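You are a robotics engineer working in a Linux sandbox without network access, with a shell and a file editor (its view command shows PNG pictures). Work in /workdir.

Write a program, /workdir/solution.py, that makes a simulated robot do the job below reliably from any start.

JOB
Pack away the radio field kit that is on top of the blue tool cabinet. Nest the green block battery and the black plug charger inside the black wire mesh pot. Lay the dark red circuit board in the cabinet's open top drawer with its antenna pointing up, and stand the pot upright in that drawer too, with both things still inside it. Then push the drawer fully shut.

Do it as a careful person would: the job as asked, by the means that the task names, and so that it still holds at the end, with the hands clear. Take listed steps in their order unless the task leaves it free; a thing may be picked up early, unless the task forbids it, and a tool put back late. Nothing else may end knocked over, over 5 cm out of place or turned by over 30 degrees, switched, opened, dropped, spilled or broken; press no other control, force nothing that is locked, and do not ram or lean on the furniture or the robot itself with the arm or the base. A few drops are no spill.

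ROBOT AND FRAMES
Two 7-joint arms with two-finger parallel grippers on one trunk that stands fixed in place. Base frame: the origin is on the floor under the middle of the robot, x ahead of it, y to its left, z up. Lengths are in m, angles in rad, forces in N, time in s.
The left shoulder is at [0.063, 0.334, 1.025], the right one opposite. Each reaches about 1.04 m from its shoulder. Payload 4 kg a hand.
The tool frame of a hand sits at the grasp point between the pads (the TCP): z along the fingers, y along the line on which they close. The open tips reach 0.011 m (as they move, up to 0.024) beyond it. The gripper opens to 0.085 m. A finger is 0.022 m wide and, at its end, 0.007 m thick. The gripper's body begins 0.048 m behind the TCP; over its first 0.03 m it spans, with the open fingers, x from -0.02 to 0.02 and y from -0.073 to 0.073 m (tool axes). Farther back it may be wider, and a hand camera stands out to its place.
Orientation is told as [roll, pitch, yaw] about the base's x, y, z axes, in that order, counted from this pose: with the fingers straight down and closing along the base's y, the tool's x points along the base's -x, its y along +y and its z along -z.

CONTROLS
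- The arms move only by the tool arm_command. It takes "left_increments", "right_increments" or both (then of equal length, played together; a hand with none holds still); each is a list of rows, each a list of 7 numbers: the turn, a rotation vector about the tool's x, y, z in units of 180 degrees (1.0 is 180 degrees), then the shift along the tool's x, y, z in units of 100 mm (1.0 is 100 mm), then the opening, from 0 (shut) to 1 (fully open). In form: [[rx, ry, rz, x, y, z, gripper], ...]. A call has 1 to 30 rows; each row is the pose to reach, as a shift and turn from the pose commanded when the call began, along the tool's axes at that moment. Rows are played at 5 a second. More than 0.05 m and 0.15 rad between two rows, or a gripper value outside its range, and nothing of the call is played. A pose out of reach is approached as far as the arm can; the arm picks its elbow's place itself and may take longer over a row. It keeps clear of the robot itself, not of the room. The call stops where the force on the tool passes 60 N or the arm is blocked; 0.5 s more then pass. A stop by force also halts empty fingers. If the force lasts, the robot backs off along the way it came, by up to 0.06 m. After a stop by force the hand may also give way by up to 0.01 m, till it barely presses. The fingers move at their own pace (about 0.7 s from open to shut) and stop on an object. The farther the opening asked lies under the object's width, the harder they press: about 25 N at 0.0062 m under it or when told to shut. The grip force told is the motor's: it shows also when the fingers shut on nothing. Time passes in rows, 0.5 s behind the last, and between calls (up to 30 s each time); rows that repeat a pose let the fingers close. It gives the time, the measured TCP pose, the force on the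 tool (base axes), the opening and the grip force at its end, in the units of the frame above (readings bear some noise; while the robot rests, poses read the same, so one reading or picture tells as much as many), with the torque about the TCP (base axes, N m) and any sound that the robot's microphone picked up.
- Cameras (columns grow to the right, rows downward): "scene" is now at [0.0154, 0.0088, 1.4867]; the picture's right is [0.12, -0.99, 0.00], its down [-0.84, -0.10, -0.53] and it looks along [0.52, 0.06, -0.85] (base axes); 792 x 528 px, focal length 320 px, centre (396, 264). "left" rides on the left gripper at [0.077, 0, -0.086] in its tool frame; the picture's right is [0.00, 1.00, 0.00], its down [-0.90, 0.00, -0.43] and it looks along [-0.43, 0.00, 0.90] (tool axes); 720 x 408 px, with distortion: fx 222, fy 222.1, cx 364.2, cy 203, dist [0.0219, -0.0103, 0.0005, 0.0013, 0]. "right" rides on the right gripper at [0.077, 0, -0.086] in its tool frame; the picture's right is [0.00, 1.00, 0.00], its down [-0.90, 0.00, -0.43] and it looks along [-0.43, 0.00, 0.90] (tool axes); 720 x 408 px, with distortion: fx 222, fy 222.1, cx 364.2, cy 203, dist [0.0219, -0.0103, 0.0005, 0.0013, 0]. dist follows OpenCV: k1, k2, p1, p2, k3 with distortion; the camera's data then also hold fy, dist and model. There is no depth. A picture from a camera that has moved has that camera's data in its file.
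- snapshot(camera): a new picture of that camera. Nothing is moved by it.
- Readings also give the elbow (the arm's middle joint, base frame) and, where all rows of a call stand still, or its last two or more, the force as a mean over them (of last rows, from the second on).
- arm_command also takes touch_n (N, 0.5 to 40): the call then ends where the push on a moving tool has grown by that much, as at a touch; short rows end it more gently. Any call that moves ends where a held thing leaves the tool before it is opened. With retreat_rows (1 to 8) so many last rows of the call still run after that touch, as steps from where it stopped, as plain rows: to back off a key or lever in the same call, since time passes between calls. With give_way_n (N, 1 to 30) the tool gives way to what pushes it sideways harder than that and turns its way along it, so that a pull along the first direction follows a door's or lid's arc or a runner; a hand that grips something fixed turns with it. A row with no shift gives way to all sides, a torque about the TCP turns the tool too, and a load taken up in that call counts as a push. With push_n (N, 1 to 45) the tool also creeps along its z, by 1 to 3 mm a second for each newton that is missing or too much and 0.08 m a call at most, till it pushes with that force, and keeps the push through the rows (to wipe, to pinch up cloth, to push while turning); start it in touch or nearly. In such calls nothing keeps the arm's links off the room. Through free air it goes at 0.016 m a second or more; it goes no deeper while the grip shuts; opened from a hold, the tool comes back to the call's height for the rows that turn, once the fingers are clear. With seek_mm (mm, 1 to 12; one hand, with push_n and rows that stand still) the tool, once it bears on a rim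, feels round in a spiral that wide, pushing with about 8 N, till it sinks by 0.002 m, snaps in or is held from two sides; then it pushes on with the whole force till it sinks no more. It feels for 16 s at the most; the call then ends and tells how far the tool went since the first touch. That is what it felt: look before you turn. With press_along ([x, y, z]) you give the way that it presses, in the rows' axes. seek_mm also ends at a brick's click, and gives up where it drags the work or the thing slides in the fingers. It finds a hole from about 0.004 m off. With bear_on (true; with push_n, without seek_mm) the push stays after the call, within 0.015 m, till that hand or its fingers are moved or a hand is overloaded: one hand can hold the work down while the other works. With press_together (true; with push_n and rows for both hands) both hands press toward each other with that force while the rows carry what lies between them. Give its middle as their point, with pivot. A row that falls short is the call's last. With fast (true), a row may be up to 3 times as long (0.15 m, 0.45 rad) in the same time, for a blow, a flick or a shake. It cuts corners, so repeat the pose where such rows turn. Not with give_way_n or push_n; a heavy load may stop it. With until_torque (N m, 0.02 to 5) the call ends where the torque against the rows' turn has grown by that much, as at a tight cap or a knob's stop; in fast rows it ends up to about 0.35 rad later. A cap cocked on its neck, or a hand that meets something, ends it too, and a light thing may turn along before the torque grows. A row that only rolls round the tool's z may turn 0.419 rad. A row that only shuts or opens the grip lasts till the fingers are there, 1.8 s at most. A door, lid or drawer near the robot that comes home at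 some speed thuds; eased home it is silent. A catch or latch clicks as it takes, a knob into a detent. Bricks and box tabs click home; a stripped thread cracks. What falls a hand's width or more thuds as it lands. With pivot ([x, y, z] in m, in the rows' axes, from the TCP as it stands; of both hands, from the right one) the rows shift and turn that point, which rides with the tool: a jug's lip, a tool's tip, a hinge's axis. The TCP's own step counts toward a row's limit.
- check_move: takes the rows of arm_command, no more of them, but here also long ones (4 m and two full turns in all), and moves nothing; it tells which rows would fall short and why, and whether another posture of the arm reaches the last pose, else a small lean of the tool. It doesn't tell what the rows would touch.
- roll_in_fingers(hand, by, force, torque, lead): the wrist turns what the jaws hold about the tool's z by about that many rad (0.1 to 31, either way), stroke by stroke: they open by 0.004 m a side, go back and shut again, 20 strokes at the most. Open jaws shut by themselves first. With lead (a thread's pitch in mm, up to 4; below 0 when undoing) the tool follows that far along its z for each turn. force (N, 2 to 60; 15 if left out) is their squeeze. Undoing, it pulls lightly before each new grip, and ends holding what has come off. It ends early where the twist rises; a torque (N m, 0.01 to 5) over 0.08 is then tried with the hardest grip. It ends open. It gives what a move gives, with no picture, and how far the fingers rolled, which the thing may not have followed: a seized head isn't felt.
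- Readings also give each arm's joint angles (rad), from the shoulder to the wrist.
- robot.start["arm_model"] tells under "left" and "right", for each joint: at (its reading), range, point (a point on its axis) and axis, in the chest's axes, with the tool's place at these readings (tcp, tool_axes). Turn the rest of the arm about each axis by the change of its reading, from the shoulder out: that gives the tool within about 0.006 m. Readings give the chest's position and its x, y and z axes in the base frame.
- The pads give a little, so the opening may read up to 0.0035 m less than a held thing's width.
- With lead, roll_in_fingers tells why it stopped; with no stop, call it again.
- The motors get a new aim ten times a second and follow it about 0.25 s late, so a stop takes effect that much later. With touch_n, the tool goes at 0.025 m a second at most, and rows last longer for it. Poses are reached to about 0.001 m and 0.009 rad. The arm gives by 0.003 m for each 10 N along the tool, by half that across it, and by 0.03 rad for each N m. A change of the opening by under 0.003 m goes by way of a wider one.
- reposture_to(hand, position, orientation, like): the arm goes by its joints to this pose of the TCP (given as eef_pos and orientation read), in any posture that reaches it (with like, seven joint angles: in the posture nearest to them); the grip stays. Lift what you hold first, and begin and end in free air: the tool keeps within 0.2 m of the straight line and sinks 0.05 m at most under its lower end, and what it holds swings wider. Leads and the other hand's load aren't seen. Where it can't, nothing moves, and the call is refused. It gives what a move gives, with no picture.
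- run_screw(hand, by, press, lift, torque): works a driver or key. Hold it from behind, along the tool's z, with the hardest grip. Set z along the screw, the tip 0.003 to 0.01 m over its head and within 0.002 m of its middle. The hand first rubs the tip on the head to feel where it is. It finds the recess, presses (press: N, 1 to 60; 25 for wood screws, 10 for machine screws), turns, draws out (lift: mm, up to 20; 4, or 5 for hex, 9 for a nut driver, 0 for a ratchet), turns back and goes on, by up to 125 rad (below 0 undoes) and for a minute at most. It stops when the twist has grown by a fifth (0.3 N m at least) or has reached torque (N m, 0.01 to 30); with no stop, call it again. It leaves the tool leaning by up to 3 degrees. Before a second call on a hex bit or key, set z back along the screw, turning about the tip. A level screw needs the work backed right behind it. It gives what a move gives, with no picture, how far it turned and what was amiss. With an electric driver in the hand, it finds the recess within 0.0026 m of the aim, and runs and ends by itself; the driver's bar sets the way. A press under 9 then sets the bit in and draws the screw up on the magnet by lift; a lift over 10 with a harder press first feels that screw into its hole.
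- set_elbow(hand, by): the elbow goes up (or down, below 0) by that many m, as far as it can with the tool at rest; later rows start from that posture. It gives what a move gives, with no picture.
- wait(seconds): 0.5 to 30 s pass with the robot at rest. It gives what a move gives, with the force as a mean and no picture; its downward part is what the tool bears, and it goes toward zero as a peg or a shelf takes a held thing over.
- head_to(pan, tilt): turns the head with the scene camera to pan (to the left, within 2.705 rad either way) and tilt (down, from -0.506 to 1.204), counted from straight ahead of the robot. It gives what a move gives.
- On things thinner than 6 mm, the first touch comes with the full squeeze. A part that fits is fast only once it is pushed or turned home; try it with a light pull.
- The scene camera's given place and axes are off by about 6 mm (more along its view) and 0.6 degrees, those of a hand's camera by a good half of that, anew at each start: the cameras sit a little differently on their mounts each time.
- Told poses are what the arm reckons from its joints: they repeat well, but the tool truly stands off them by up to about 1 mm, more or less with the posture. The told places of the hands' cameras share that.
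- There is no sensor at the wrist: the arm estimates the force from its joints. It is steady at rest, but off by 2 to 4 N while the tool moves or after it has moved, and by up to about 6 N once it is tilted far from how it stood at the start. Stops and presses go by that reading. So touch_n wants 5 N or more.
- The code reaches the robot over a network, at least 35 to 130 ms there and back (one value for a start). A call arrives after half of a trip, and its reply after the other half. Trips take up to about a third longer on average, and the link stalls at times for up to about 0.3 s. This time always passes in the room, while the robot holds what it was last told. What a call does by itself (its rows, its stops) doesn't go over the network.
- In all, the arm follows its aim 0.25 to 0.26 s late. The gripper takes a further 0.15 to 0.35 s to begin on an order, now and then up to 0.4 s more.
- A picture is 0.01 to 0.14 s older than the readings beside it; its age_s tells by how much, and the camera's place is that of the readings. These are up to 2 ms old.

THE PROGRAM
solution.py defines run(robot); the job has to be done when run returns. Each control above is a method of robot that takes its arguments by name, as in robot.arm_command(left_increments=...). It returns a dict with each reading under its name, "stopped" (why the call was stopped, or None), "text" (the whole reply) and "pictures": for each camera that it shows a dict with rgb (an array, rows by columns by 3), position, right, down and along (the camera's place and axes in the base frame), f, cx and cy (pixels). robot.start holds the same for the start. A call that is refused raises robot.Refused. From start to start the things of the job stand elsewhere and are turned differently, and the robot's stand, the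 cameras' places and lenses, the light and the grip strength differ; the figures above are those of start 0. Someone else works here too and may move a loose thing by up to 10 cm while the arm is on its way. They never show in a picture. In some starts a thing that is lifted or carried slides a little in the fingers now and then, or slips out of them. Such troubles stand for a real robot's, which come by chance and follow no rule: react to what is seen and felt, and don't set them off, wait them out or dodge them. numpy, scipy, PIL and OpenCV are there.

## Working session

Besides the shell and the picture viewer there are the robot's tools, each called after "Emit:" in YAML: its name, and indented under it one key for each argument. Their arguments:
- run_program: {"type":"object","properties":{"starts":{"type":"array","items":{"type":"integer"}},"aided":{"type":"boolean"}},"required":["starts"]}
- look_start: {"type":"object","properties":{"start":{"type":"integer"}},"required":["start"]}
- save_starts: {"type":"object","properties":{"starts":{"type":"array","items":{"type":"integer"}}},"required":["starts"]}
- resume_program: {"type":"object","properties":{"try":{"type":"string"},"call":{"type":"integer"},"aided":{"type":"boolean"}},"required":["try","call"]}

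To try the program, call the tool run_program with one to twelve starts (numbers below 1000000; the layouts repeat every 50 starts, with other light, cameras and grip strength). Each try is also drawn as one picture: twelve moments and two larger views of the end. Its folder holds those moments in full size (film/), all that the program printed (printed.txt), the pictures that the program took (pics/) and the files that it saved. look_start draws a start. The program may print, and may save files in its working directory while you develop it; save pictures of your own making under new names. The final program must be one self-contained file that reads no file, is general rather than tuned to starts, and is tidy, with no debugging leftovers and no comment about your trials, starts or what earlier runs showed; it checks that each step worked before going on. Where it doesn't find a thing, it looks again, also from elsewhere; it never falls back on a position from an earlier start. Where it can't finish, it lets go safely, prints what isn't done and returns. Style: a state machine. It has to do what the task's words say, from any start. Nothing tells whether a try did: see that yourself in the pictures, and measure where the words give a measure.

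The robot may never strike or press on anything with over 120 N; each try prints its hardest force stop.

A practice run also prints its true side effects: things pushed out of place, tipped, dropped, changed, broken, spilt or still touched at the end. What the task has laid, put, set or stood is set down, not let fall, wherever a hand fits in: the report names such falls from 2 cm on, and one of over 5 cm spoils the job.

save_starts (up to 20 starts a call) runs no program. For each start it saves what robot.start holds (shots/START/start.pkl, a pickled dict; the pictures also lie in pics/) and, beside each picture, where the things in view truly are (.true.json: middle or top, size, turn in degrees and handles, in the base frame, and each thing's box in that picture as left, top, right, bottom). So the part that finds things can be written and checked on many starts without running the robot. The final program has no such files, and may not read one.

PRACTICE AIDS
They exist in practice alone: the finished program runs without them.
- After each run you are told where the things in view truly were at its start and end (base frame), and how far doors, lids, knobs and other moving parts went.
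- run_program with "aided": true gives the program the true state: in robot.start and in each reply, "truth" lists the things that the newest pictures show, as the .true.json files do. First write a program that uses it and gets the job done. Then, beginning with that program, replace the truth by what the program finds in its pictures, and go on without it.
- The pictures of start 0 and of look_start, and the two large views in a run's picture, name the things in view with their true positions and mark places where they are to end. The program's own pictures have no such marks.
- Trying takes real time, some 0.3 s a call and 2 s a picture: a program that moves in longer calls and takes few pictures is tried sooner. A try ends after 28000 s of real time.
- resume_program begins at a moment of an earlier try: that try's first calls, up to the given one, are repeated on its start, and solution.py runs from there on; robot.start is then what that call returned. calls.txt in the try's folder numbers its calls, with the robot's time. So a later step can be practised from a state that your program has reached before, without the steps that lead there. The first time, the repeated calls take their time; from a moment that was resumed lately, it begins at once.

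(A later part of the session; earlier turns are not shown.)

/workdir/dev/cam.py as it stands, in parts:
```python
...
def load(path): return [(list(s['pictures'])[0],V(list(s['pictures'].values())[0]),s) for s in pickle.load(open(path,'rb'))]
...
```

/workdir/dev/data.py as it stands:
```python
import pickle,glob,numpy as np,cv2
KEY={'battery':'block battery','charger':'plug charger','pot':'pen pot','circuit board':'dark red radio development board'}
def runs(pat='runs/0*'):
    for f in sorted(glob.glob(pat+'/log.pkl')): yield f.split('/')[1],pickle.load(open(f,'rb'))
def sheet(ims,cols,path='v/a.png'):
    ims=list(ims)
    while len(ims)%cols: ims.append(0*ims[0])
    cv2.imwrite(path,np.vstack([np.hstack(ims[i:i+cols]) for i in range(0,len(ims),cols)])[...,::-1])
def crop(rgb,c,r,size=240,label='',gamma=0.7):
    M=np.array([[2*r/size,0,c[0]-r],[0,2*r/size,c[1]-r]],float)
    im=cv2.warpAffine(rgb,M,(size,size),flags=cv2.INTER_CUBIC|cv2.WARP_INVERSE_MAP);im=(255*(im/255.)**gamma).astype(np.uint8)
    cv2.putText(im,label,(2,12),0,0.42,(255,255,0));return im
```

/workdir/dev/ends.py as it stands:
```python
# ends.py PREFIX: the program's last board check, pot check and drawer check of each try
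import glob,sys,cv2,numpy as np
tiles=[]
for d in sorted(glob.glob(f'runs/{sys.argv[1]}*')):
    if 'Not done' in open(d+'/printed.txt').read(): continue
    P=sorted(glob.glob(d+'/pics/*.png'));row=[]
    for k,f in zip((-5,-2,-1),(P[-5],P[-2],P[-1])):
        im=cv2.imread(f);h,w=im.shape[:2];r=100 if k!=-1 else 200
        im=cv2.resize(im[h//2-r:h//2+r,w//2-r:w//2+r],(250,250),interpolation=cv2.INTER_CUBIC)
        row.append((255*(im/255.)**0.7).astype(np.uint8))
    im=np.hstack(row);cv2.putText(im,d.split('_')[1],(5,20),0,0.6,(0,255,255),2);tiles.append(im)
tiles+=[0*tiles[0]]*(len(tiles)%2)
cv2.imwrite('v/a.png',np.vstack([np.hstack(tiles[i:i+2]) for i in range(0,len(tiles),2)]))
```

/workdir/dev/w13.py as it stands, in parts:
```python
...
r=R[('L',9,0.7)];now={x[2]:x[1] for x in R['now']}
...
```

Emit:
run_program:
  starts: [7003,7008,7013,7019,7024,7027,7033,7037,7042,7046]

```text
start 7003: the program ran to its end; ended at 284 s after 137 calls; force stops 0; side effects: none; picture: runs/035_start7003/film.png
truly, at the start (base frame, m): block battery middle [0.751, -0.043, 0.874], turned 8.0 degrees; pen pot middle [0.913, 0.105, 0.899], turned -177.0 degrees; plug charger middle [0.682, 0.209, 0.862], turned 140.0 degrees; dark red radio development board middle [0.744, -0.197, 0.858], turned 159.0 degrees; top tool cabinet drawer inside top [0.666, 0.01, 0.706], turned -90.0 degrees; top tool cabinet drawer middle [0.569, 0.01, 0.741], slid to 0.2 (shut 0.0, open 0.375); stub antenna middle [0.722, -0.146, 0.896], turned 159.0 degrees; radio module middle [0.731, -0.159, 0.867], turned 159.0 degrees; TARE key middle [0.611, 0.447, 0.822], slid to -0.0 (shut 0.0, open 0.002)
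truly, at the end (base frame, m): block battery middle [0.786, 0.087, 0.735], turned 62.0 degrees; pen pot middle [0.779, 0.082, 0.755], turned -104.0 degrees; plug charger middle [0.767, 0.091, 0.785], turned 151.0 degrees; dark red radio development board middle [0.757, -0.165, 0.714], turned 174.0 degrees; top tool cabinet drawer middle [0.769, 0.01, 0.741], slid to -0.0 (shut 0.0, open 0.375); TARE key middle [0.611, 0.447, 0.822], slid to -0.0 (shut 0.0, open 0.002)
truly, parts that move: top tool cabinet drawer slides from 0 (shut) to 375 (open) mm: 200 at the start, -0 to 200 on the way, -0 at the end; TARE key slides from 0 (shut) to 2 (open) mm: -0 at the start, -0 to -0 on the way, -0 at the end; hot plate switch turns from -12 (shut) to 12 (open) degrees: -12 at the start, -12 to -12 on the way, -12 at the end; hot plate heat knob turns from -120 (shut) to 120 (open) degrees: -0 at the start, -0 to -0 on the way, -0 at the end; second tool cabinet drawer slides from 0 (shut) to 375 (open) mm: 0 at the start, 0 to 0 on the way, 0 at the end
The battery is in the pot.
The charger is in the pot.
The circuit board is in the drawer.
The pot is in the drawer.
The drawer is shut, and the job is done.

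start 7008: the program ran to its end; ended at 301 s after 141 calls; force stops 0; side effects: none; picture: runs/035_start7008/film.png
truly, at the start (base frame, m): block battery middle [0.831, 0.011, 0.874], turned 23.0 degrees; pen pot middle [0.648, -0.072, 0.899], turned 5.0 degrees; plug charger middle [0.659, 0.254, 0.862], turned 171.0 degrees; dark red radio development board middle [0.678, -0.276, 0.858], turned 66.0 degrees; top tool cabinet drawer inside top [0.616, -0.04, 0.706], turned -90.0 degrees; top tool cabinet drawer middle [0.519, -0.04, 0.741], slid to 0.2 (shut 0.0, open 0.375); TARE key middle [0.561, 0.397, 0.822], slid to -0.0 (shut 0.0, open 0.002)
truly, at the end (base frame, m): block battery middle [0.739, 0.002, 0.719], turned -164.0 degrees; pen pot middle [0.74, -0.006, 0.755], turned 17.0 degrees; plug charger middle [0.736, -0.005, 0.74], turned -134.0 degrees; dark red radio development board middle [0.709, -0.218, 0.714], turned 5.0 degrees; top tool cabinet drawer middle [0.719, -0.04, 0.741], slid to -0.0 (shut 0.0, open 0.375); TARE key middle [0.561, 0.397, 0.822], slid to -0.0 (shut 0.0, open 0.002)
truly, parts that move: top tool cabinet drawer slides from 0 (shut) to 375 (open) mm: 200 at the start, -0 to 200 on the way, -0 at the end; TARE key slides from 0 (shut) to 2 (open) mm: -0 at the start, -0 to -0 on the way, -0 at the end; hot plate switch turns from -12 (shut) to 12 (open) degrees: -12 at the start, -12 to -12 on the way, -12 at the end; hot plate heat knob turns from -120 (shut) to 120 (open) degrees: -0 at the start, -0 to -0 on the way, -0 at the end; hot plate cooling rotor turns from 0 (shut) to 360 (open) degrees: 0 at the start, 0 to 0 on the way, 0 at the end
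The battery is in the pot.
The charger is in the pot.
The circuit board is in the drawer.
The pot is in the drawer.
The drawer is shut, and the job is done.

start 7013: the program ran to its end; ended at 392 s after 186 calls; force stops 0; side effects: none; picture: runs/035_start7013/film.png
truly, at the start (base frame, m): block battery middle [0.672, -0.077, 0.874], turned 22.0 degrees; pen pot middle [0.747, 0.111, 0.899], turned -82.0 degrees; plug charger middle [0.856, 0.119, 0.862], turned 96.0 degrees; dark red radio development board middle [0.706, -0.237, 0.858], turned -26.0 degrees; top tool cabinet drawer inside top [0.666, 0.01, 0.706], turned -90.0 degrees; top tool cabinet drawer middle [0.569, 0.01, 0.741], slid to 0.2 (shut 0.0, open 0.375)
truly, at the end (base frame, m): top tool cabinet drawer middle [0.769, 0.01, 0.741], slid to -0.0 (shut 0.0, open 0.375); TARE key middle [0.611, 0.447, 0.822], slid to -0.0 (shut 0.0, open 0.002)
truly, parts that move: top tool cabinet drawer slides from 0 (shut) to 375 (open) mm: 200 at the start, -0 to 200 on the way, -0 at the end; TARE key slides from 0 (shut) to 2 (open) mm: -0 at the start, -0 to -0 on the way, -0 at the end; hot plate switch turns from -12 (shut) to 12 (open) degrees: -12 at the start, -12 to -12 on the way, -12 at the end; hot plate heat knob turns from -120 (shut) to 120 (open) degrees: -0 at the start, -0 to -0 on the way, -0 at the end; development board RESET button slides from 0 (shut) to 1 (open) mm: -0 at the start, -0 to -0 on the way, -0 at the end; hot plate cooling rotor turns from 0 (shut) to 360 (open) degrees: 0 at the start, 0 to 0 on the way, 0 at the end; second tool cabinet drawer slides from 0 (shut) to 375 (open) mm: 0 at the start, 0 to 0 on the way, 0 at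 the end
The battery is in the pot.
The charger is on a handier spot.
The charger is in the pot.
The circuit board is in the drawer.
The pot is in the drawer.
The drawer is shut, and the job is done.

start 7019: the program ran to its end; ended at 478 s after 228 calls; force stops 0; side effects: none; picture: runs/035_start7019/film.png
truly, at the start (base frame, m): block battery middle [0.75, 0.25, 0.874], turned 73.0 degrees; pen pot middle [0.717, 0.044, 0.899], turned 124.0 degrees; plug charger middle [0.697, 0.255, 0.862], turned -83.0 degrees; dark red radio development board middle [0.733, -0.268, 0.858], turned 91.0 degrees; top tool cabinet drawer inside top [0.666, 0.01, 0.706], turned -90.0 degrees; top tool cabinet drawer middle [0.569, 0.01, 0.741], slid to 0.2 (shut 0.0, open 0.375)
truly, at the end (base frame, m): top tool cabinet drawer middle [0.769, 0.01, 0.741], slid to -0.0 (shut 0.0, open 0.375); TARE key middle [0.611, 0.447, 0.822], slid to -0.0 (shut 0.0, open 0.002)
truly, parts that move: top tool cabinet drawer slides from 0 (shut) to 375 (open) mm: 200 at the start, -0 to 200 on the way, -0 at the end; TARE key slides from 0 (shut) to 2 (open) mm: -0 at the start, -0 to -0 on the way, -0 at the end; hot plate switch turns from -12 (shut) to 12 (open) degrees: -12 at the start, -12 to -12 on the way, -12 at the end; hot plate heat knob turns from -120 (shut) to 120 (open) degrees: -0 at the start, -0 to -0 on the way, -0 at the end; hot plate cooling rotor turns from 0 (shut) to 360 (open) degrees: 0 at the start, 0 to 0 on the way, 0 at the end; second tool cabinet drawer slides from 0 (shut) to 375 (open) mm: 0 at the start, 0 to 0 on the way, 0 at the end
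The charger has been moved.
The battery is in the pot.
The charger has been moved.
The charger has been moved.
The charger has been moved.
INSPECT: the charger is not where it should be
The charger is in the pot.
The circuit board is in the drawer.
The pot is in the drawer.
The drawer is shut, and the job is done.

start 7024: the program ran to its end; ended at 272 s after 129 calls; force stops 0; side effects: none; picture: runs/035_start7024/film.png
truly, at the start (base frame, m): block battery middle [0.809, 0.202, 0.874], turned -17.0 degrees; pen pot middle [0.702, 0.118, 0.899], turned 140.0 degrees; plug charger middle [0.752, 0.011, 0.862], turned 47.0 degrees; dark red radio development board middle [0.735, -0.275, 0.858], turned 175.0 degrees; top tool cabinet drawer inside top [0.666, -0.09, 0.706], turned -90.0 degrees; top tool cabinet drawer middle [0.569, -0.09, 0.741], slid to 0.2 (shut 0.0, open 0.375); stub antenna middle [0.701, -0.232, 0.896], turned 175.0 degrees; radio module middle [0.712, -0.242, 0.867], turned 175.0 degrees
truly, at the end (base frame, m): block battery middle [0.785, 0.126, 0.719], turned 135.0 degrees; pen pot middle [0.787, 0.119, 0.755], turned 138.0 degrees; plug charger middle [0.793, 0.121, 0.742], turned 99.0 degrees; dark red radio development board middle [0.756, -0.263, 0.714], turned 175.0 degrees; top tool cabinet drawer middle [0.769, -0.09, 0.741], slid to -0.0 (shut 0.0, open 0.375); TARE key middle [0.611, 0.347, 0.822], slid to -0.0 (shut 0.0, open 0.002)
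truly, parts that move: top tool cabinet drawer slides from 0 (shut) to 375 (open) mm: 200 at the start, -0 to 200 on the way, -0 at the end; TARE key slides from 0 (shut) to 2 (open) mm: -0 at the start, -0 to -0 on the way, -0 at the end; hot plate switch turns from -12 (shut) to 12 (open) degrees: -12 at the start, -12 to -12 on the way, -12 at the end; hot plate heat knob turns from -120 (shut) to 120 (open) degrees: -0 at the start, -0 to -0 on the way, -0 at the end; hot plate cooling rotor turns from 0 (shut) to 360 (open) degrees: 0 at the start, 0 to 0 on the way, 0 at the end; second tool cabinet drawer slides from 0 (shut) to 375 (open) mm: 0 at the start, 0 to 0 on the way, 0 at the end
The battery is in the pot.
The charger is in the pot.
The circuit board is in the drawer.
The pot is in the drawer.
The drawer is shut, and the job is done.

start 7027: the program ran to its end; ended at 424 s after 211 calls; force stops 0; side effects: none; picture: runs/035_start7027/film.png
truly, at the start (base frame, m): block battery middle [0.792, 0.1, 0.874], turned -20.0 degrees; pen pot middle [0.743, -0.053, 0.899], turned 26.0 degrees; plug charger middle [0.752, 0.18, 0.862], turned 70.0 degrees; dark red radio development board middle [0.762, -0.188, 0.859], turned 43.0 degrees; top tool cabinet drawer inside top [0.716, -0.04, 0.706], turned -90.0 degrees; top tool cabinet drawer middle [0.619, -0.04, 0.741], slid to 0.2 (shut 0.0, open 0.375)
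truly, at the end (base frame, m): block battery middle [0.863, 0.002, 0.735], turned -83.0 degrees; pen pot middle [0.838, -0.003, 0.755], turned 30.0 degrees; plug charger middle [0.833, -0.007, 0.735], turned -6.0 degrees; dark red radio development board middle [0.807, -0.215, 0.714], turned -1.0 degrees; top tool cabinet drawer middle [0.819, -0.04, 0.741], slid to -0.0 (shut 0.0, open 0.375)
truly, parts that move: top tool cabinet drawer slides from 0 (shut) to 375 (open) mm: 200 at the start, -0 to 200 on the way, -0 at the end; TARE key slides from 0 (shut) to 2 (open) mm: -0 at the start, -0 to -0 on the way, -0 at the end; hot plate switch turns from -12 (shut) to 12 (open) degrees: -12 at the start, -12 to -12 on the way, -12 at the end; hot plate heat knob turns from -120 (shut) to 120 (open) degrees: -0 at the start, -0 to -0 on the way, -0 at the end; second tool cabinet drawer slides from 0 (shut) to 375 (open) mm: 0 at the start, 0 to 0 on the way, 0 at the end
The battery is in the pot.
CARRY: the right arm did not get through: stopped in row 13 (right hand): the held thing left the tool; the commanded pose is now the measured one
The charger is in the pot.
The circuit board is in the drawer.
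GRASP: the fingers did not get the pot
The pot is in the drawer.
The drawer is shut, and the job is done.

start 7033: the program ran to its end; ended at 435 s after 210 calls; force stops 0; side effects: none; picture: runs/035_start7033/film.png
truly, at the start (base frame, m): block battery middle [0.8, 0.23, 0.874], turned 16.0 degrees; pen pot middle [0.686, 0.016, 0.899], turned 25.0 degrees; plug charger middle [0.696, 0.164, 0.862], turned 140.0 degrees; dark red radio development board middle [0.656, -0.134, 0.858], turned 174.0 degrees; top tool cabinet drawer inside top [0.616, -0.04, 0.706], turned -90.0 degrees; top tool cabinet drawer middle [0.519, -0.04, 0.741], slid to 0.2 (shut 0.0, open 0.375); stub antenna middle [0.622, -0.09, 0.896], turned 174.0 degrees
truly, at the end (base frame, m): block battery middle [0.723, 0.022, 0.724], turned -50.0 degrees; pen pot middle [0.741, 0.03, 0.755], turned 10.0 degrees; plug charger middle [0.754, 0.023, 0.741], turned -47.0 degrees; dark red radio development board middle [0.706, -0.18, 0.714], turned 174.0 degrees; top tool cabinet drawer middle [0.719, -0.04, 0.741], slid to -0.0 (shut 0.0, open 0.375); TARE key middle [0.561, 0.397, 0.822], slid to -0.0 (shut 0.0, open 0.002)
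truly, parts that move: top tool cabinet drawer slides from 0 (shut) to 375 (open) mm: 200 at the start, -0 to 200 on the way, -0 at the end; TARE key slides from 0 (shut) to 2 (open) mm: -0 at the start, -0 to -0 on the way, -0 at the end; hot plate switch turns from -12 (shut) to 12 (open) degrees: -12 at the start, -12 to -12 on the way, -12 at the end; hot plate heat knob turns from -120 (shut) to 120 (open) degrees: -0 at the start, -0 to -0 on the way, -0 at the end; hot plate cooling rotor turns from 0 (shut) to 360 (open) degrees: 0 at the start, 0 to 0 on the way, 0 at the end; second tool cabinet drawer slides from 0 (shut) to 375 (open) mm: 0 at the start, 0 to 0 on the way, 0 at the end
The battery is in the pot.
CARRY: the left arm did not get through: stopped in row 8 (left hand): the held thing left the tool; the commanded pose is now the measured one
The charger is in the pot.
The circuit board is in the drawer.
The pot is in the drawer.
The drawer is shut, and the job is done.

start 7037: the program ran to its end; ended at 326 s after 149 calls; force stops 0; side effects: none; picture: runs/035_start7037/film.png
truly, at the start (base frame, m): block battery middle [0.643, 0.249, 0.874], turned -29.0 degrees; pen pot middle [0.658, -0.027, 0.899], turned 42.0 degrees; plug charger middle [0.731, 0.08, 0.862], turned -92.0 degrees; dark red radio development board middle [0.673, -0.176, 0.858], turned 107.0 degrees; top tool cabinet drawer inside top [0.616, -0.04, 0.706], turned -90.0 degrees; top tool cabinet drawer middle [0.519, -0.04, 0.741], slid to 0.2 (shut 0.0, open 0.375); stub antenna middle [0.701, -0.128, 0.896], turned 107.0 degrees; radio module middle [0.696, -0.143, 0.867], turned 107.0 degrees
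truly, at the end (base frame, m): block battery middle [0.745, 0.04, 0.724], turned -95.0 degrees; pen pot middle [0.741, 0.03, 0.755], turned 57.0 degrees; plug charger middle [0.733, 0.017, 0.741], turned 78.0 degrees; dark red radio development board middle [0.708, -0.18, 0.714], turned 1.0 degrees; top tool cabinet drawer middle [0.719, -0.04, 0.741], slid to -0.0 (shut 0.0, open 0.375); TARE key middle [0.561, 0.397, 0.822], slid to -0.0 (shut 0.0, open 0.002)
truly, parts that move: top tool cabinet drawer slides from 0 (shut) to 375 (open) mm: 200 at the start, -0 to 200 on the way, -0 at the end; TARE key slides from 0 (shut) to 2 (open) mm: -0 at the start, -0 to -0 on the way, -0 at the end; hot plate switch turns from -12 (shut) to 12 (open) degrees: -12 at the start, -12 to -12 on the way, -12 at the end; hot plate heat knob turns from -120 (shut) to 120 (open) degrees: -0 at the start, -0 to -0 on the way, -0 at the end; hot plate cooling rotor turns from 0 (shut) to 360 (open) degrees: 0 at the start, 0 to 0 on the way, 0 at the end; second tool cabinet drawer slides from 0 (shut) to 375 (open) mm: 0 at the start, 0 to 0 on the way, 0 at the end
The battery is in the pot.
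The charger is in the pot.
The circuit board is in the drawer.
The pot is in the drawer.
The drawer is shut, and the job is done.

start 7042: the program ran to its end; ended at 412 s after 205 calls; force stops 0; side effects: none; picture: runs/035_start7042/film.png
truly, at the start (base frame, m): block battery middle [0.768, 0.1, 0.874], turned 90.0 degrees; pen pot middle [0.789, -0.05, 0.899], turned 70.0 degrees; plug charger middle [0.906, 0.041, 0.862], turned -61.0 degrees; dark red radio development board middle [0.802, -0.27, 0.858], turned 4.0 degrees; top tool cabinet drawer inside top [0.716, -0.04, 0.706], turned -90.0 degrees; top tool cabinet drawer middle [0.619, -0.04, 0.741], slid to 0.2 (shut 0.0, open 0.375)
truly, at the end (base frame, m): block battery middle [0.832, 0.025, 0.719], turned 72.0 degrees; pen pot middle [0.841, 0.026, 0.755], turned 80.0 degrees; plug charger middle [0.841, 0.022, 0.74], turned 170.0 degrees; dark red radio development board middle [0.821, -0.18, 0.714], turned 139.0 degrees; top tool cabinet drawer middle [0.819, -0.04, 0.741], slid to 0.0 (shut 0.0, open 0.375)
truly, parts that move: top tool cabinet drawer slides from 0 (shut) to 375 (open) mm: 200 at the start, -0 to 200 on the way, 0 at the end; TARE key slides from 0 (shut) to 2 (open) mm: -0 at the start, -0 to -0 on the way, -0 at the end; hot plate switch turns from -12 (shut) to 12 (open) degrees: -12 at the start, -12 to -12 on the way, -12 at the end; hot plate heat knob turns from -120 (shut) to 120 (open) degrees: -0 at the start, -0 to -0 on the way, -0 at the end; hot plate cooling rotor turns from 0 (shut) to 360 (open) degrees: 0 at the start, 0 to 0 on the way, 0 at the end; second tool cabinet drawer slides from 0 (shut) to 375 (open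) mm: 0 at the start, 0 to 0 on the way, 0 at the end
The battery is in the pot.
The charger is on a handier spot.
The charger is in the pot.
The circuit board is in the drawer.
CARRY: the right arm did not get through: stopped in row 6 (right hand): the held thing left the tool; the commanded pose is now the measured one
The pot is in the drawer.
The drawer is shut, and the job is done.

start 7046: the program ran to its end; ended at 370 s after 181 calls; force stops 0; side effects: none; picture: runs/035_start7046/film.png
truly, at the start (base frame, m): block battery middle [0.773, 0.195, 0.874], turned 132.0 degrees; pen pot middle [0.714, -0.055, 0.899], turned -94.0 degrees; plug charger middle [0.746, 0.057, 0.862], turned 30.0 degrees; dark red radio development board middle [0.711, -0.346, 0.858], turned 142.0 degrees; top tool cabinet drawer inside top [0.666, -0.09, 0.706], turned -90.0 degrees; top tool cabinet drawer middle [0.569, -0.09, 0.741], slid to 0.2 (shut 0.0, open 0.375)
truly, at the end (base frame, m): block battery middle [0.782, -0.067, 0.724], turned -65.0 degrees; pen pot middle [0.792, -0.055, 0.755], turned -80.0 degrees; plug charger middle [0.795, -0.049, 0.728], turned 147.0 degrees; dark red radio development board middle [0.757, -0.264, 0.714], turned 174.0 degrees; top tool cabinet drawer middle [0.769, -0.09, 0.741], slid to -0.0 (shut 0.0, open 0.375); TARE key middle [0.611, 0.347, 0.822], slid to -0.0 (shut 0.0, open 0.002)
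truly, parts that move: top tool cabinet drawer slides from 0 (shut) to 375 (open) mm: 200 at the start, -0 to 200 on the way, -0 at the end; TARE key slides from 0 (shut) to 2 (open) mm: -0 at the start, -0 to -0 on the way, -0 at the end; hot plate switch turns from -12 (shut) to 12 (open) degrees: -12 at the start, -12 to -12 on the way, -12 at the end; hot plate heat knob turns from -120 (shut) to 120 (open) degrees: -0 at the start, -0 to -0 on the way, -0 at the end; hot plate cooling rotor turns from 0 (shut) to 360 (open) degrees: 0 at the start, 0 to 0 on the way, 0 at the end
The battery is in the pot.
The charger is in the pot.
CARRY: the right arm did not get through: stopped in row 6 (right hand): the held thing left the tool; the commanded pose is now the measured one
The circuit board is in the drawer.
The pot is in the drawer.
The drawer is shut, and the job is done.
```

```bash
cd /workdir && python3 dev/ends.py 035; ls runs/035_start7019/pics runs/035_start7003/pics | tr '\n' ' '
```

```text
runs/035_start7003/pics: 000_left.json 000_left.png 000_right.json 000_right.png 000_scene.json 000_scene.png 006_scene.json 006_scene.png 011_right.json 011_right.png 016_right.json 016_right.png 024_left.json 024_left.png 029_left.json 029_left.png 033_left.json 033_left.png 038_left.json 038_left.png 046_left.json 046_left.png 056_left.json 056_left.png 063_left.json 063_left.png 069_left.json 069_left.png 080_left.json 080_left.png 089_left.json 089_left.png 096_right.json 096_right.png 100_right.json 100_right.png 115_right.json 115_right.png 122_left.json 122_left.png 126_left.json 126_left.png 144_left.json 144_left.png 165_right.json 165_right.png  runs/035_start7019/pics: 000_left.json 000_left.png 000_right.json 000_right.png 000_scene.json 000_scene.png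 006_scene.json 006_scene.png 011_right.json 011_right.png 016_right.json 016_right.png 024_left.json 024_left.png 029_left.json 029_left.png 033_left.json 033_left.png 042_right.json 042_right.png 047_right.json 047_right.png 050_right.json 050_right.png 055_right.json 055_right.png 066_left.json 066_left.png 070_left.json 070_left.png 074_left.json 074_left.png 081_left.json 081_left.png 086_left.json 086_left.png 094_left.json 094_left.png 104_left.json 104_left.png 107_left.json 107_left.png 112_left.json 112_left.png 120_right.json 120_right.png 126_right.json 126_right.png 129_right.json 129_right.png 135_right.json 135_right.png 144_right.json 144_right.png 147_right.json 147_right.png 151_right.json 151_right.png 158_left.json 158_left.png 161_left.json 161_left.png 165_left.json 165_left.png 170_left.json 170_left.png 174_left.json 174_left.png 183_left.json 183_left.png 192_left.json 192_left.png 200_right.json 200_right.png 203_right.json 203_right.png 218_right.json 218_right.png 224_left.json 224_left.png 227_left.json 227_left.png 242_left.json 242_left.png 265_left.json 265_left.png 
```

View /workdir/v/a.png

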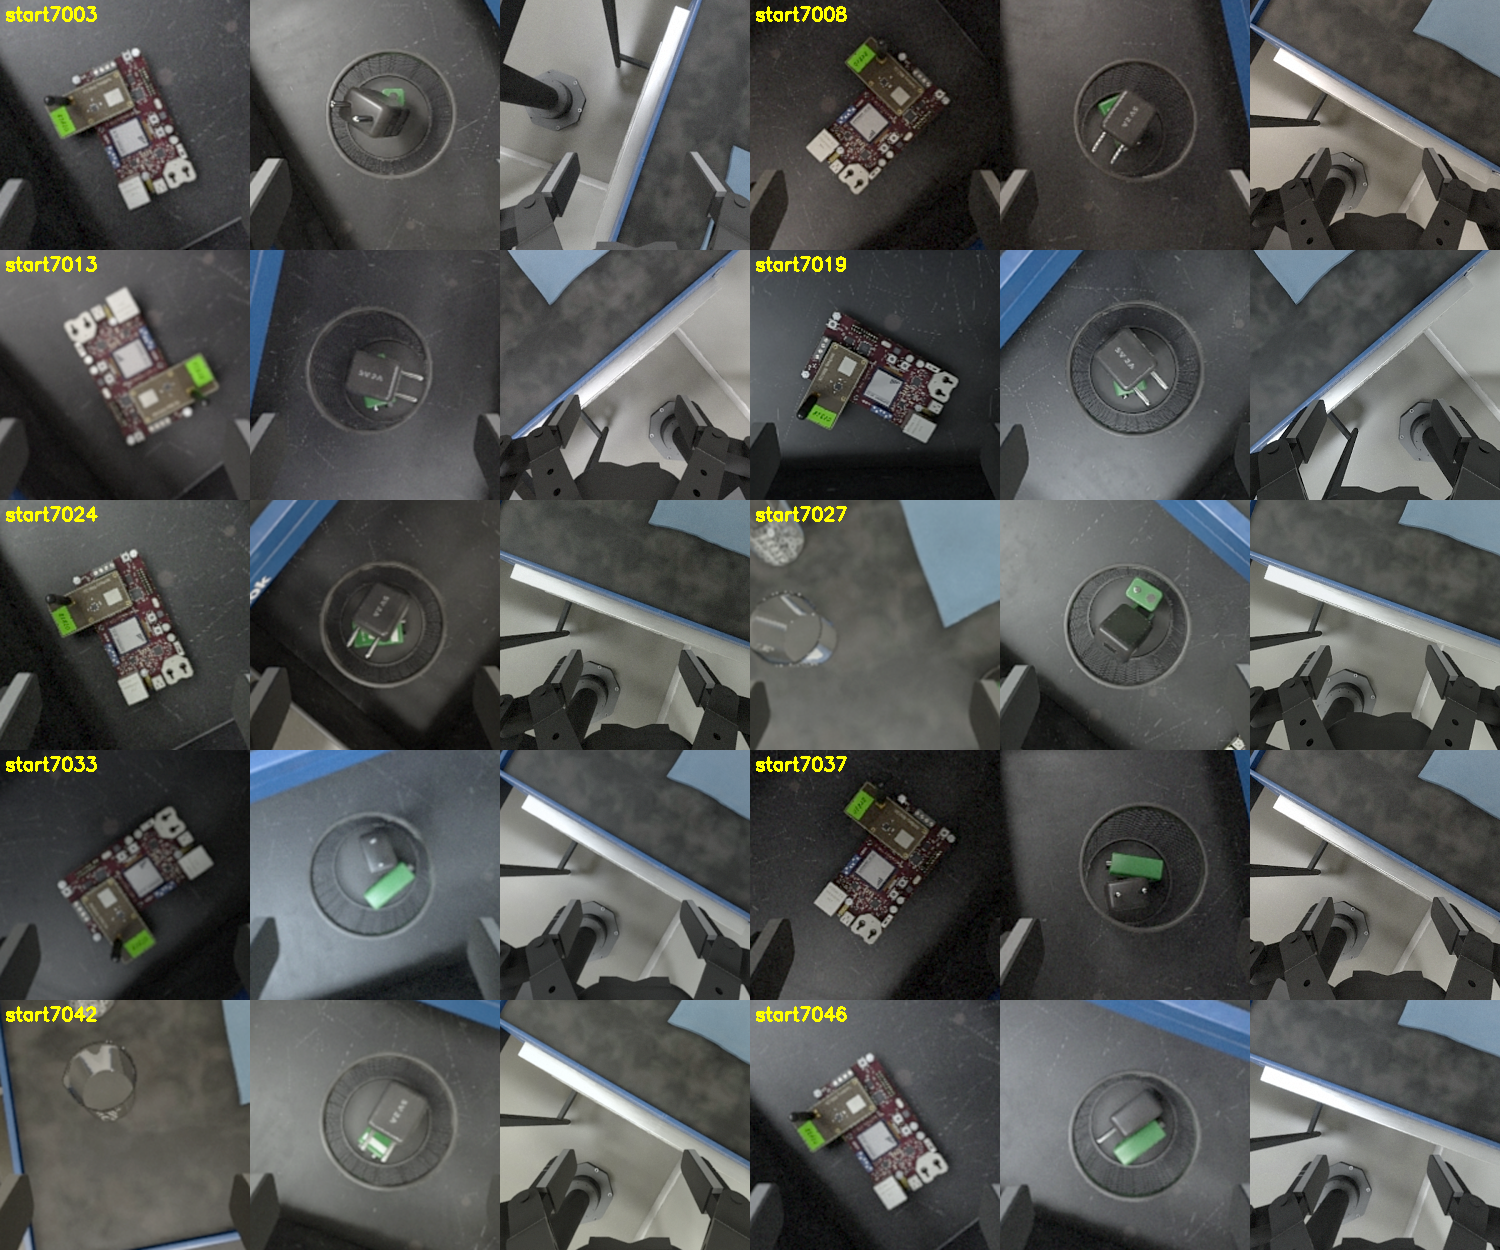

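```bash
cd /workdir && cat > dev/crop.py <<'E'
# crop.py RUN r idx... : middle of the program's pictures
import glob,sys,cv2,numpy as np
d=glob.glob(f'runs/{sys.argv[1]}*')[0];r=int(sys.argv[2]);T=[]
for i in sys.argv[3:]:
    f=glob.glob(f'{d}/pics/{int(i):03d}_*.png')[0];im=cv2.imread(f);h,w=im.shape[:2]
    im=cv2.resize(im[h//2-r:h//2+r,w//2-r:w//2+r],(330,330),interpolation=cv2.INTER_CUBIC)
    im=(255*(im/255.)**0.75).astype(np.uint8);cv2.putText(im,i,(5,20),0,0.6,(0,255,255),2);T.append(im)
T+=[0*T[0]]*(-len(T)%4)
cv2.imwrite('v/b.png',np.vstack([np.hstack(T[i:i+4]) for i in range(0,len(T),4)]))
E
python3 dev/crop.py 035_start7019 170 29 33 42 47 55 66 70 74 81 86 94 104
cat > dev/high.py <<'E'
import pickle,glob,numpy as np
rows=[]
for d in sorted(glob.glob('runs/0[123]*')):
    try: L=pickle.load(open(d+'/log.pkl','rb'))
    except: continue
    if 'job is done' not in open(d+'/printed.txt').read(): continue
    E=[e for e in L if all(k in e['truth'] for k in('pen pot','plug charger','block battery')) and len(e['nested'])==2]
    if not E: continue
    t=E[-1]['truth'];base=t['pen pot']['centre'][2]-0.049
    rows.append((round(1000*(t['plug charger']['centre'][2]-base)),round(1000*(t['block battery']['centre'][2]-base)),d[5:]))
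print(len(rows),E[-1]['truth']['plug charger'])
print(sorted(rows)[-12:]);print('battery upright',sum(r[1]>=27 for r in rows))
E
python3 dev/high.py
```

```text
97 {'name': 'plug charger', 'centre': [0.856, -0.001, 0.741], 'size': [0.062, 0.036, 0.024], 'yaw': 65.0, 'tilt': 90, 'foot_top_z': [0.71, 0.772]}
[(53, 13, '016_start73'), (53, 13, '018_start1018'), (53, 13, '025_start2023'), (53, 13, '028_start3025'), (53, 13, '029_start4030'), (53, 13, '030_start5008'), (54, 18, '030_start5020'), (61, 18, '017_start1007'), (61, 18, '025_start2009'), (62, 18, '016_start567'), (62, 18, '029_start4007'), (81, 29, '014_start530')]
battery upright 10
```

View /workdir/v/b.png

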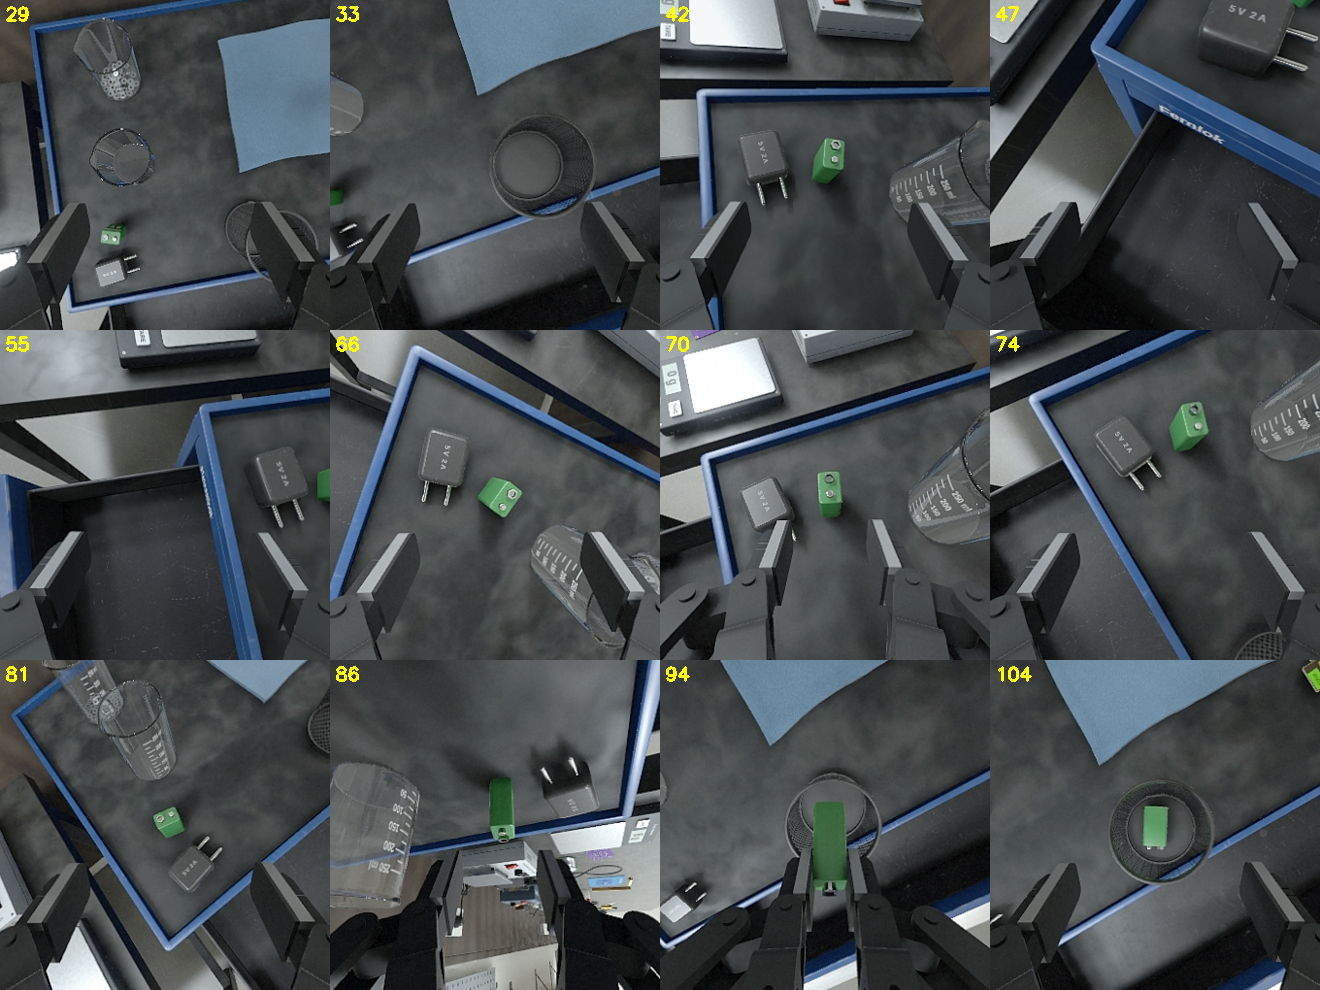

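```bash
cd /workdir && cat dev/vis.py | head -50; cat runs/035_start7019/pics/029_left.json | head -c 900; echo; cat dev/reg.py dev/regcmp.py; ls dev
```

```text
import sys,pickle,time,os
sys.path.insert(0,'dev')
for f in ('10_model','20_plan','30_vision'): exec(compile(open(f"{os.environ.get('SRC','src')}/{f}.py").read(),f,'exec'))
import data
from data import runs,crop,KEY
def mk(e,mounts,zoom=1.0):
    v=View(e['cam'],e['pic'],mounts,zoom);p=e['pic']
    if e['cam']!='scene': getattr(v,"cover_balls",v.cover)(e['tool'],hand_balls(e['width'])[:FINGER_BALLS])
    v.rgb=cv2.resize(cv2.undistort(p['rgb'],np.array([[p['f'],0,p['cx']],[0,p.get('fy',p['f']),p['cy']],[0,0,1]]),np.array(p.get('dist',np.zeros(5)))),None,fx=zoom,fy=zoom,interpolation=cv2.INTER_AREA);return v
def fresh(): return {c:np.eye(4) for c in ('scene','left','right')}
def trueC(L):
    o=L[0]['known']['top tool cabinet drawer inside']['top'];return np.array([o[0]+0.21,o[1],0])
def true_pose(e,n):
    t=e['known'][KEY[n]]
    if t['tilt']>20 and n==BATTERY: return shift(t['centre'])@turn(Z,t['yaw']*DEG)@turn(X,np.pi/2)
    return shift(t['centre'])@turn(Z,0 if n==POT else t['yaw']*DEG)
def mm(x): return np.round(np.asarray(x)*1000,1)
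CAL=pickle.load(open('dev/cal.pkl','rb'))
def yawerr(n,P,T):
    if n==POT: return 0
    a=np.degrees(np.arctan2(*(inverse(T)@P)[1::-1,0]))
    return round((a+90)%180-90 if n==BATTERY else a)

import os
def cal_of(n): return pickle.load(open(f'runs/{n}/cal.pkl','rb')) if os.path.exists(f'runs/{n}/cal.pkl') else CAL[n]
{"position": [0.8117, 0.1567, 1.2068], "right": [-0.1727, -0.9849, 0.0074], "down": [-0.9817, 0.1716, -0.0826], "along": [0.0801, -0.0215, -0.9966], "f": 222.0, "cx": 364.2, "cy": 203.0, "fy": 222.1, "dist": [0.0219, -0.0103, 0.0005, 0.0013, 0], "model": "radial", "age_s": 0.053}
# reg.py OUT [pattern]: locate on all logged surveys and inspects (SRC=dir to choose sources)
exec(open('dev/vis.py').read())
cv2.setNumThreads(1);R=[]
for n,L in runs(sys.argv[2] if len(sys.argv)>2 else 'runs/0[12]*'):
    if n<'015' or '019'<=n<'025': continue
    cab,M=cal_of(n)
    def view(e):
        v=mk(e,M);v.cover_inside(cab);return v
    def err(p,e,name): 
        t=e['known'].get(KEY[name]);return 1e3 if p is None or not t else float(1000*length(place(p)-t['centre']))
    i=1;cloth=None;beakers=[]
    while i<min(len(L),45):
        e=L[i]
        if e['stack'][0]=='survey':
            k=4 if i==1 else 6
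            if any(x['stack'][0]!='survey' for x in L[i:i+k]) or i+k>len(L): i+=1;continue
            vs=[view(x) for x in L[i:i+k]];e=L[i+k-1]
            if i==1: cloth=find_cloth(vs,cab)
            room=Room(cab,0.2,cloth=cloth)
            for name in (BOARD,POT,BEAKER,BATTERY,CHARGER):
                if name==BEAKER:
                    beakers=room.beakers=find_beakers(room,vs)
                    B=place(cab)+[(-.026,.2,.898),(.114,.2,.898)]
                    R.append((n,i,'survey',name,len(beakers),max([1000*length(B-place(b)).min() for b in beakers],default=0),False));continue
                p,s=locate(room,vs,name)
                if p is not None: room.things[name]=p
                t=e['known'];inpot=name in(BATTERY,CHARGER) and KEY[name] in t and length((np.array(t[KEY[name]]['centre'])-t[KEY[POT]]['centre'])[:2])<0.04
                R.append((n,i,'survey',name,float(s),err(p,e,name),bool(inpot or name in e['nested'])))
            i+=k;continue
        if e['stack'][0] in('inspect','look_again') and e['things']:
            v=view(e);name=min(e['things'],key=lambda k:length(v.project(place(e['things'][k])[None])[0][0]-v.centre))
            room=Room(cab,0.2,things=dict(e['things']),cloth=cloth,beakers=beakers)
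            p,s=locate(room,[v],name,near=place(e['things'][name]));R.append((n,i,'close',name,float(s),err(p,e,name),False))
        i+=1
    pickle.dump(R,open(sys.argv[1],'wb'))
import pickle,sys,numpy as np
for f in sys.argv[1:]:
    R=pickle.load(open(f,'rb'));print('==',f,len(R))
    for kind in ('survey','close'):
        for name in ('battery','charger','circuit board','pot'):
            r=[x for x in R if x[2]==kind and x[3]==name and not x[6]]
            s=np.array([x[4] for x in r]);e=np.array([x[5] for x in r])
            print(kind,name[:7],len(r),'s',np.percentile(s,[0,5,50]).round(2),'e',np.percentile(e,[50,95]).round(1),[(x[0][:3]+'_'+x[0][9:],x[1],round(x[4],2),round(x[5])) for x in r if x[4]<0.08 or x[5]>5][:7])
    print('nested false',[(x[0][:3]+'_'+x[0][9:],x[1],x[3],round(x[4],2)) for x in R if x[6] and x[4]>0],sum(x[6] for x in R))
    print('beakers',[(x[0][:3]+'_'+x[0][9:],x[1],x[4],round(x[5])) for x in R if x[3]=='beaker' and (x[4]!=2 or x[5]>5)])
aided_eyes.py
aided_tail.py
ba.py
base.py
build_aided.sh
cal.pkl
cal0.npy
calls.py
cam.py
crop.py
data.py
drop.py
drw.py
e1.py
e2.py
e3.py
e4.py
e5.py
e6.py
ends.py
fuzz.py
fuzz2.py
fuzz3.py
hand.py
hand2.py
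hand3.py
high.py
lip.py
mont.py
moved.py
moved2.py
pots.pkl
reg.py
reg_e.pkl
reg_f.pkl
reg_new.pkl
reg_old.pkl
reg_old.txt
regcmp.py
res.npy
show.py
show2.py
slips.py
src_016
src_024
src_026
src_027
src_028
src_030
src_032
src_035
sub.py
t1.py
t2.py
t3.py
t4.py
t5.py
tail.py
tr.py
truthroom.py
v1.py
v10.py
v11.py
v12.py
v13.py
v14.py
v2.py
v3.py
v4.py
v5.py
v6.py
v7.py
v8.py
v9.py
vis.py
w1.py
w10.py
w11.py
w12.py
w13.py
w14.py
w15.py
w16.py
w17.py
w18.py
w19.py
w2.py
w20.py
w21.py
w22.py
w23.py
w24.py
w25.py
w26.py
w3.py
w4.py
w5.py
w6.py
w7.py
w8.py
w9.py
wedge.py
```

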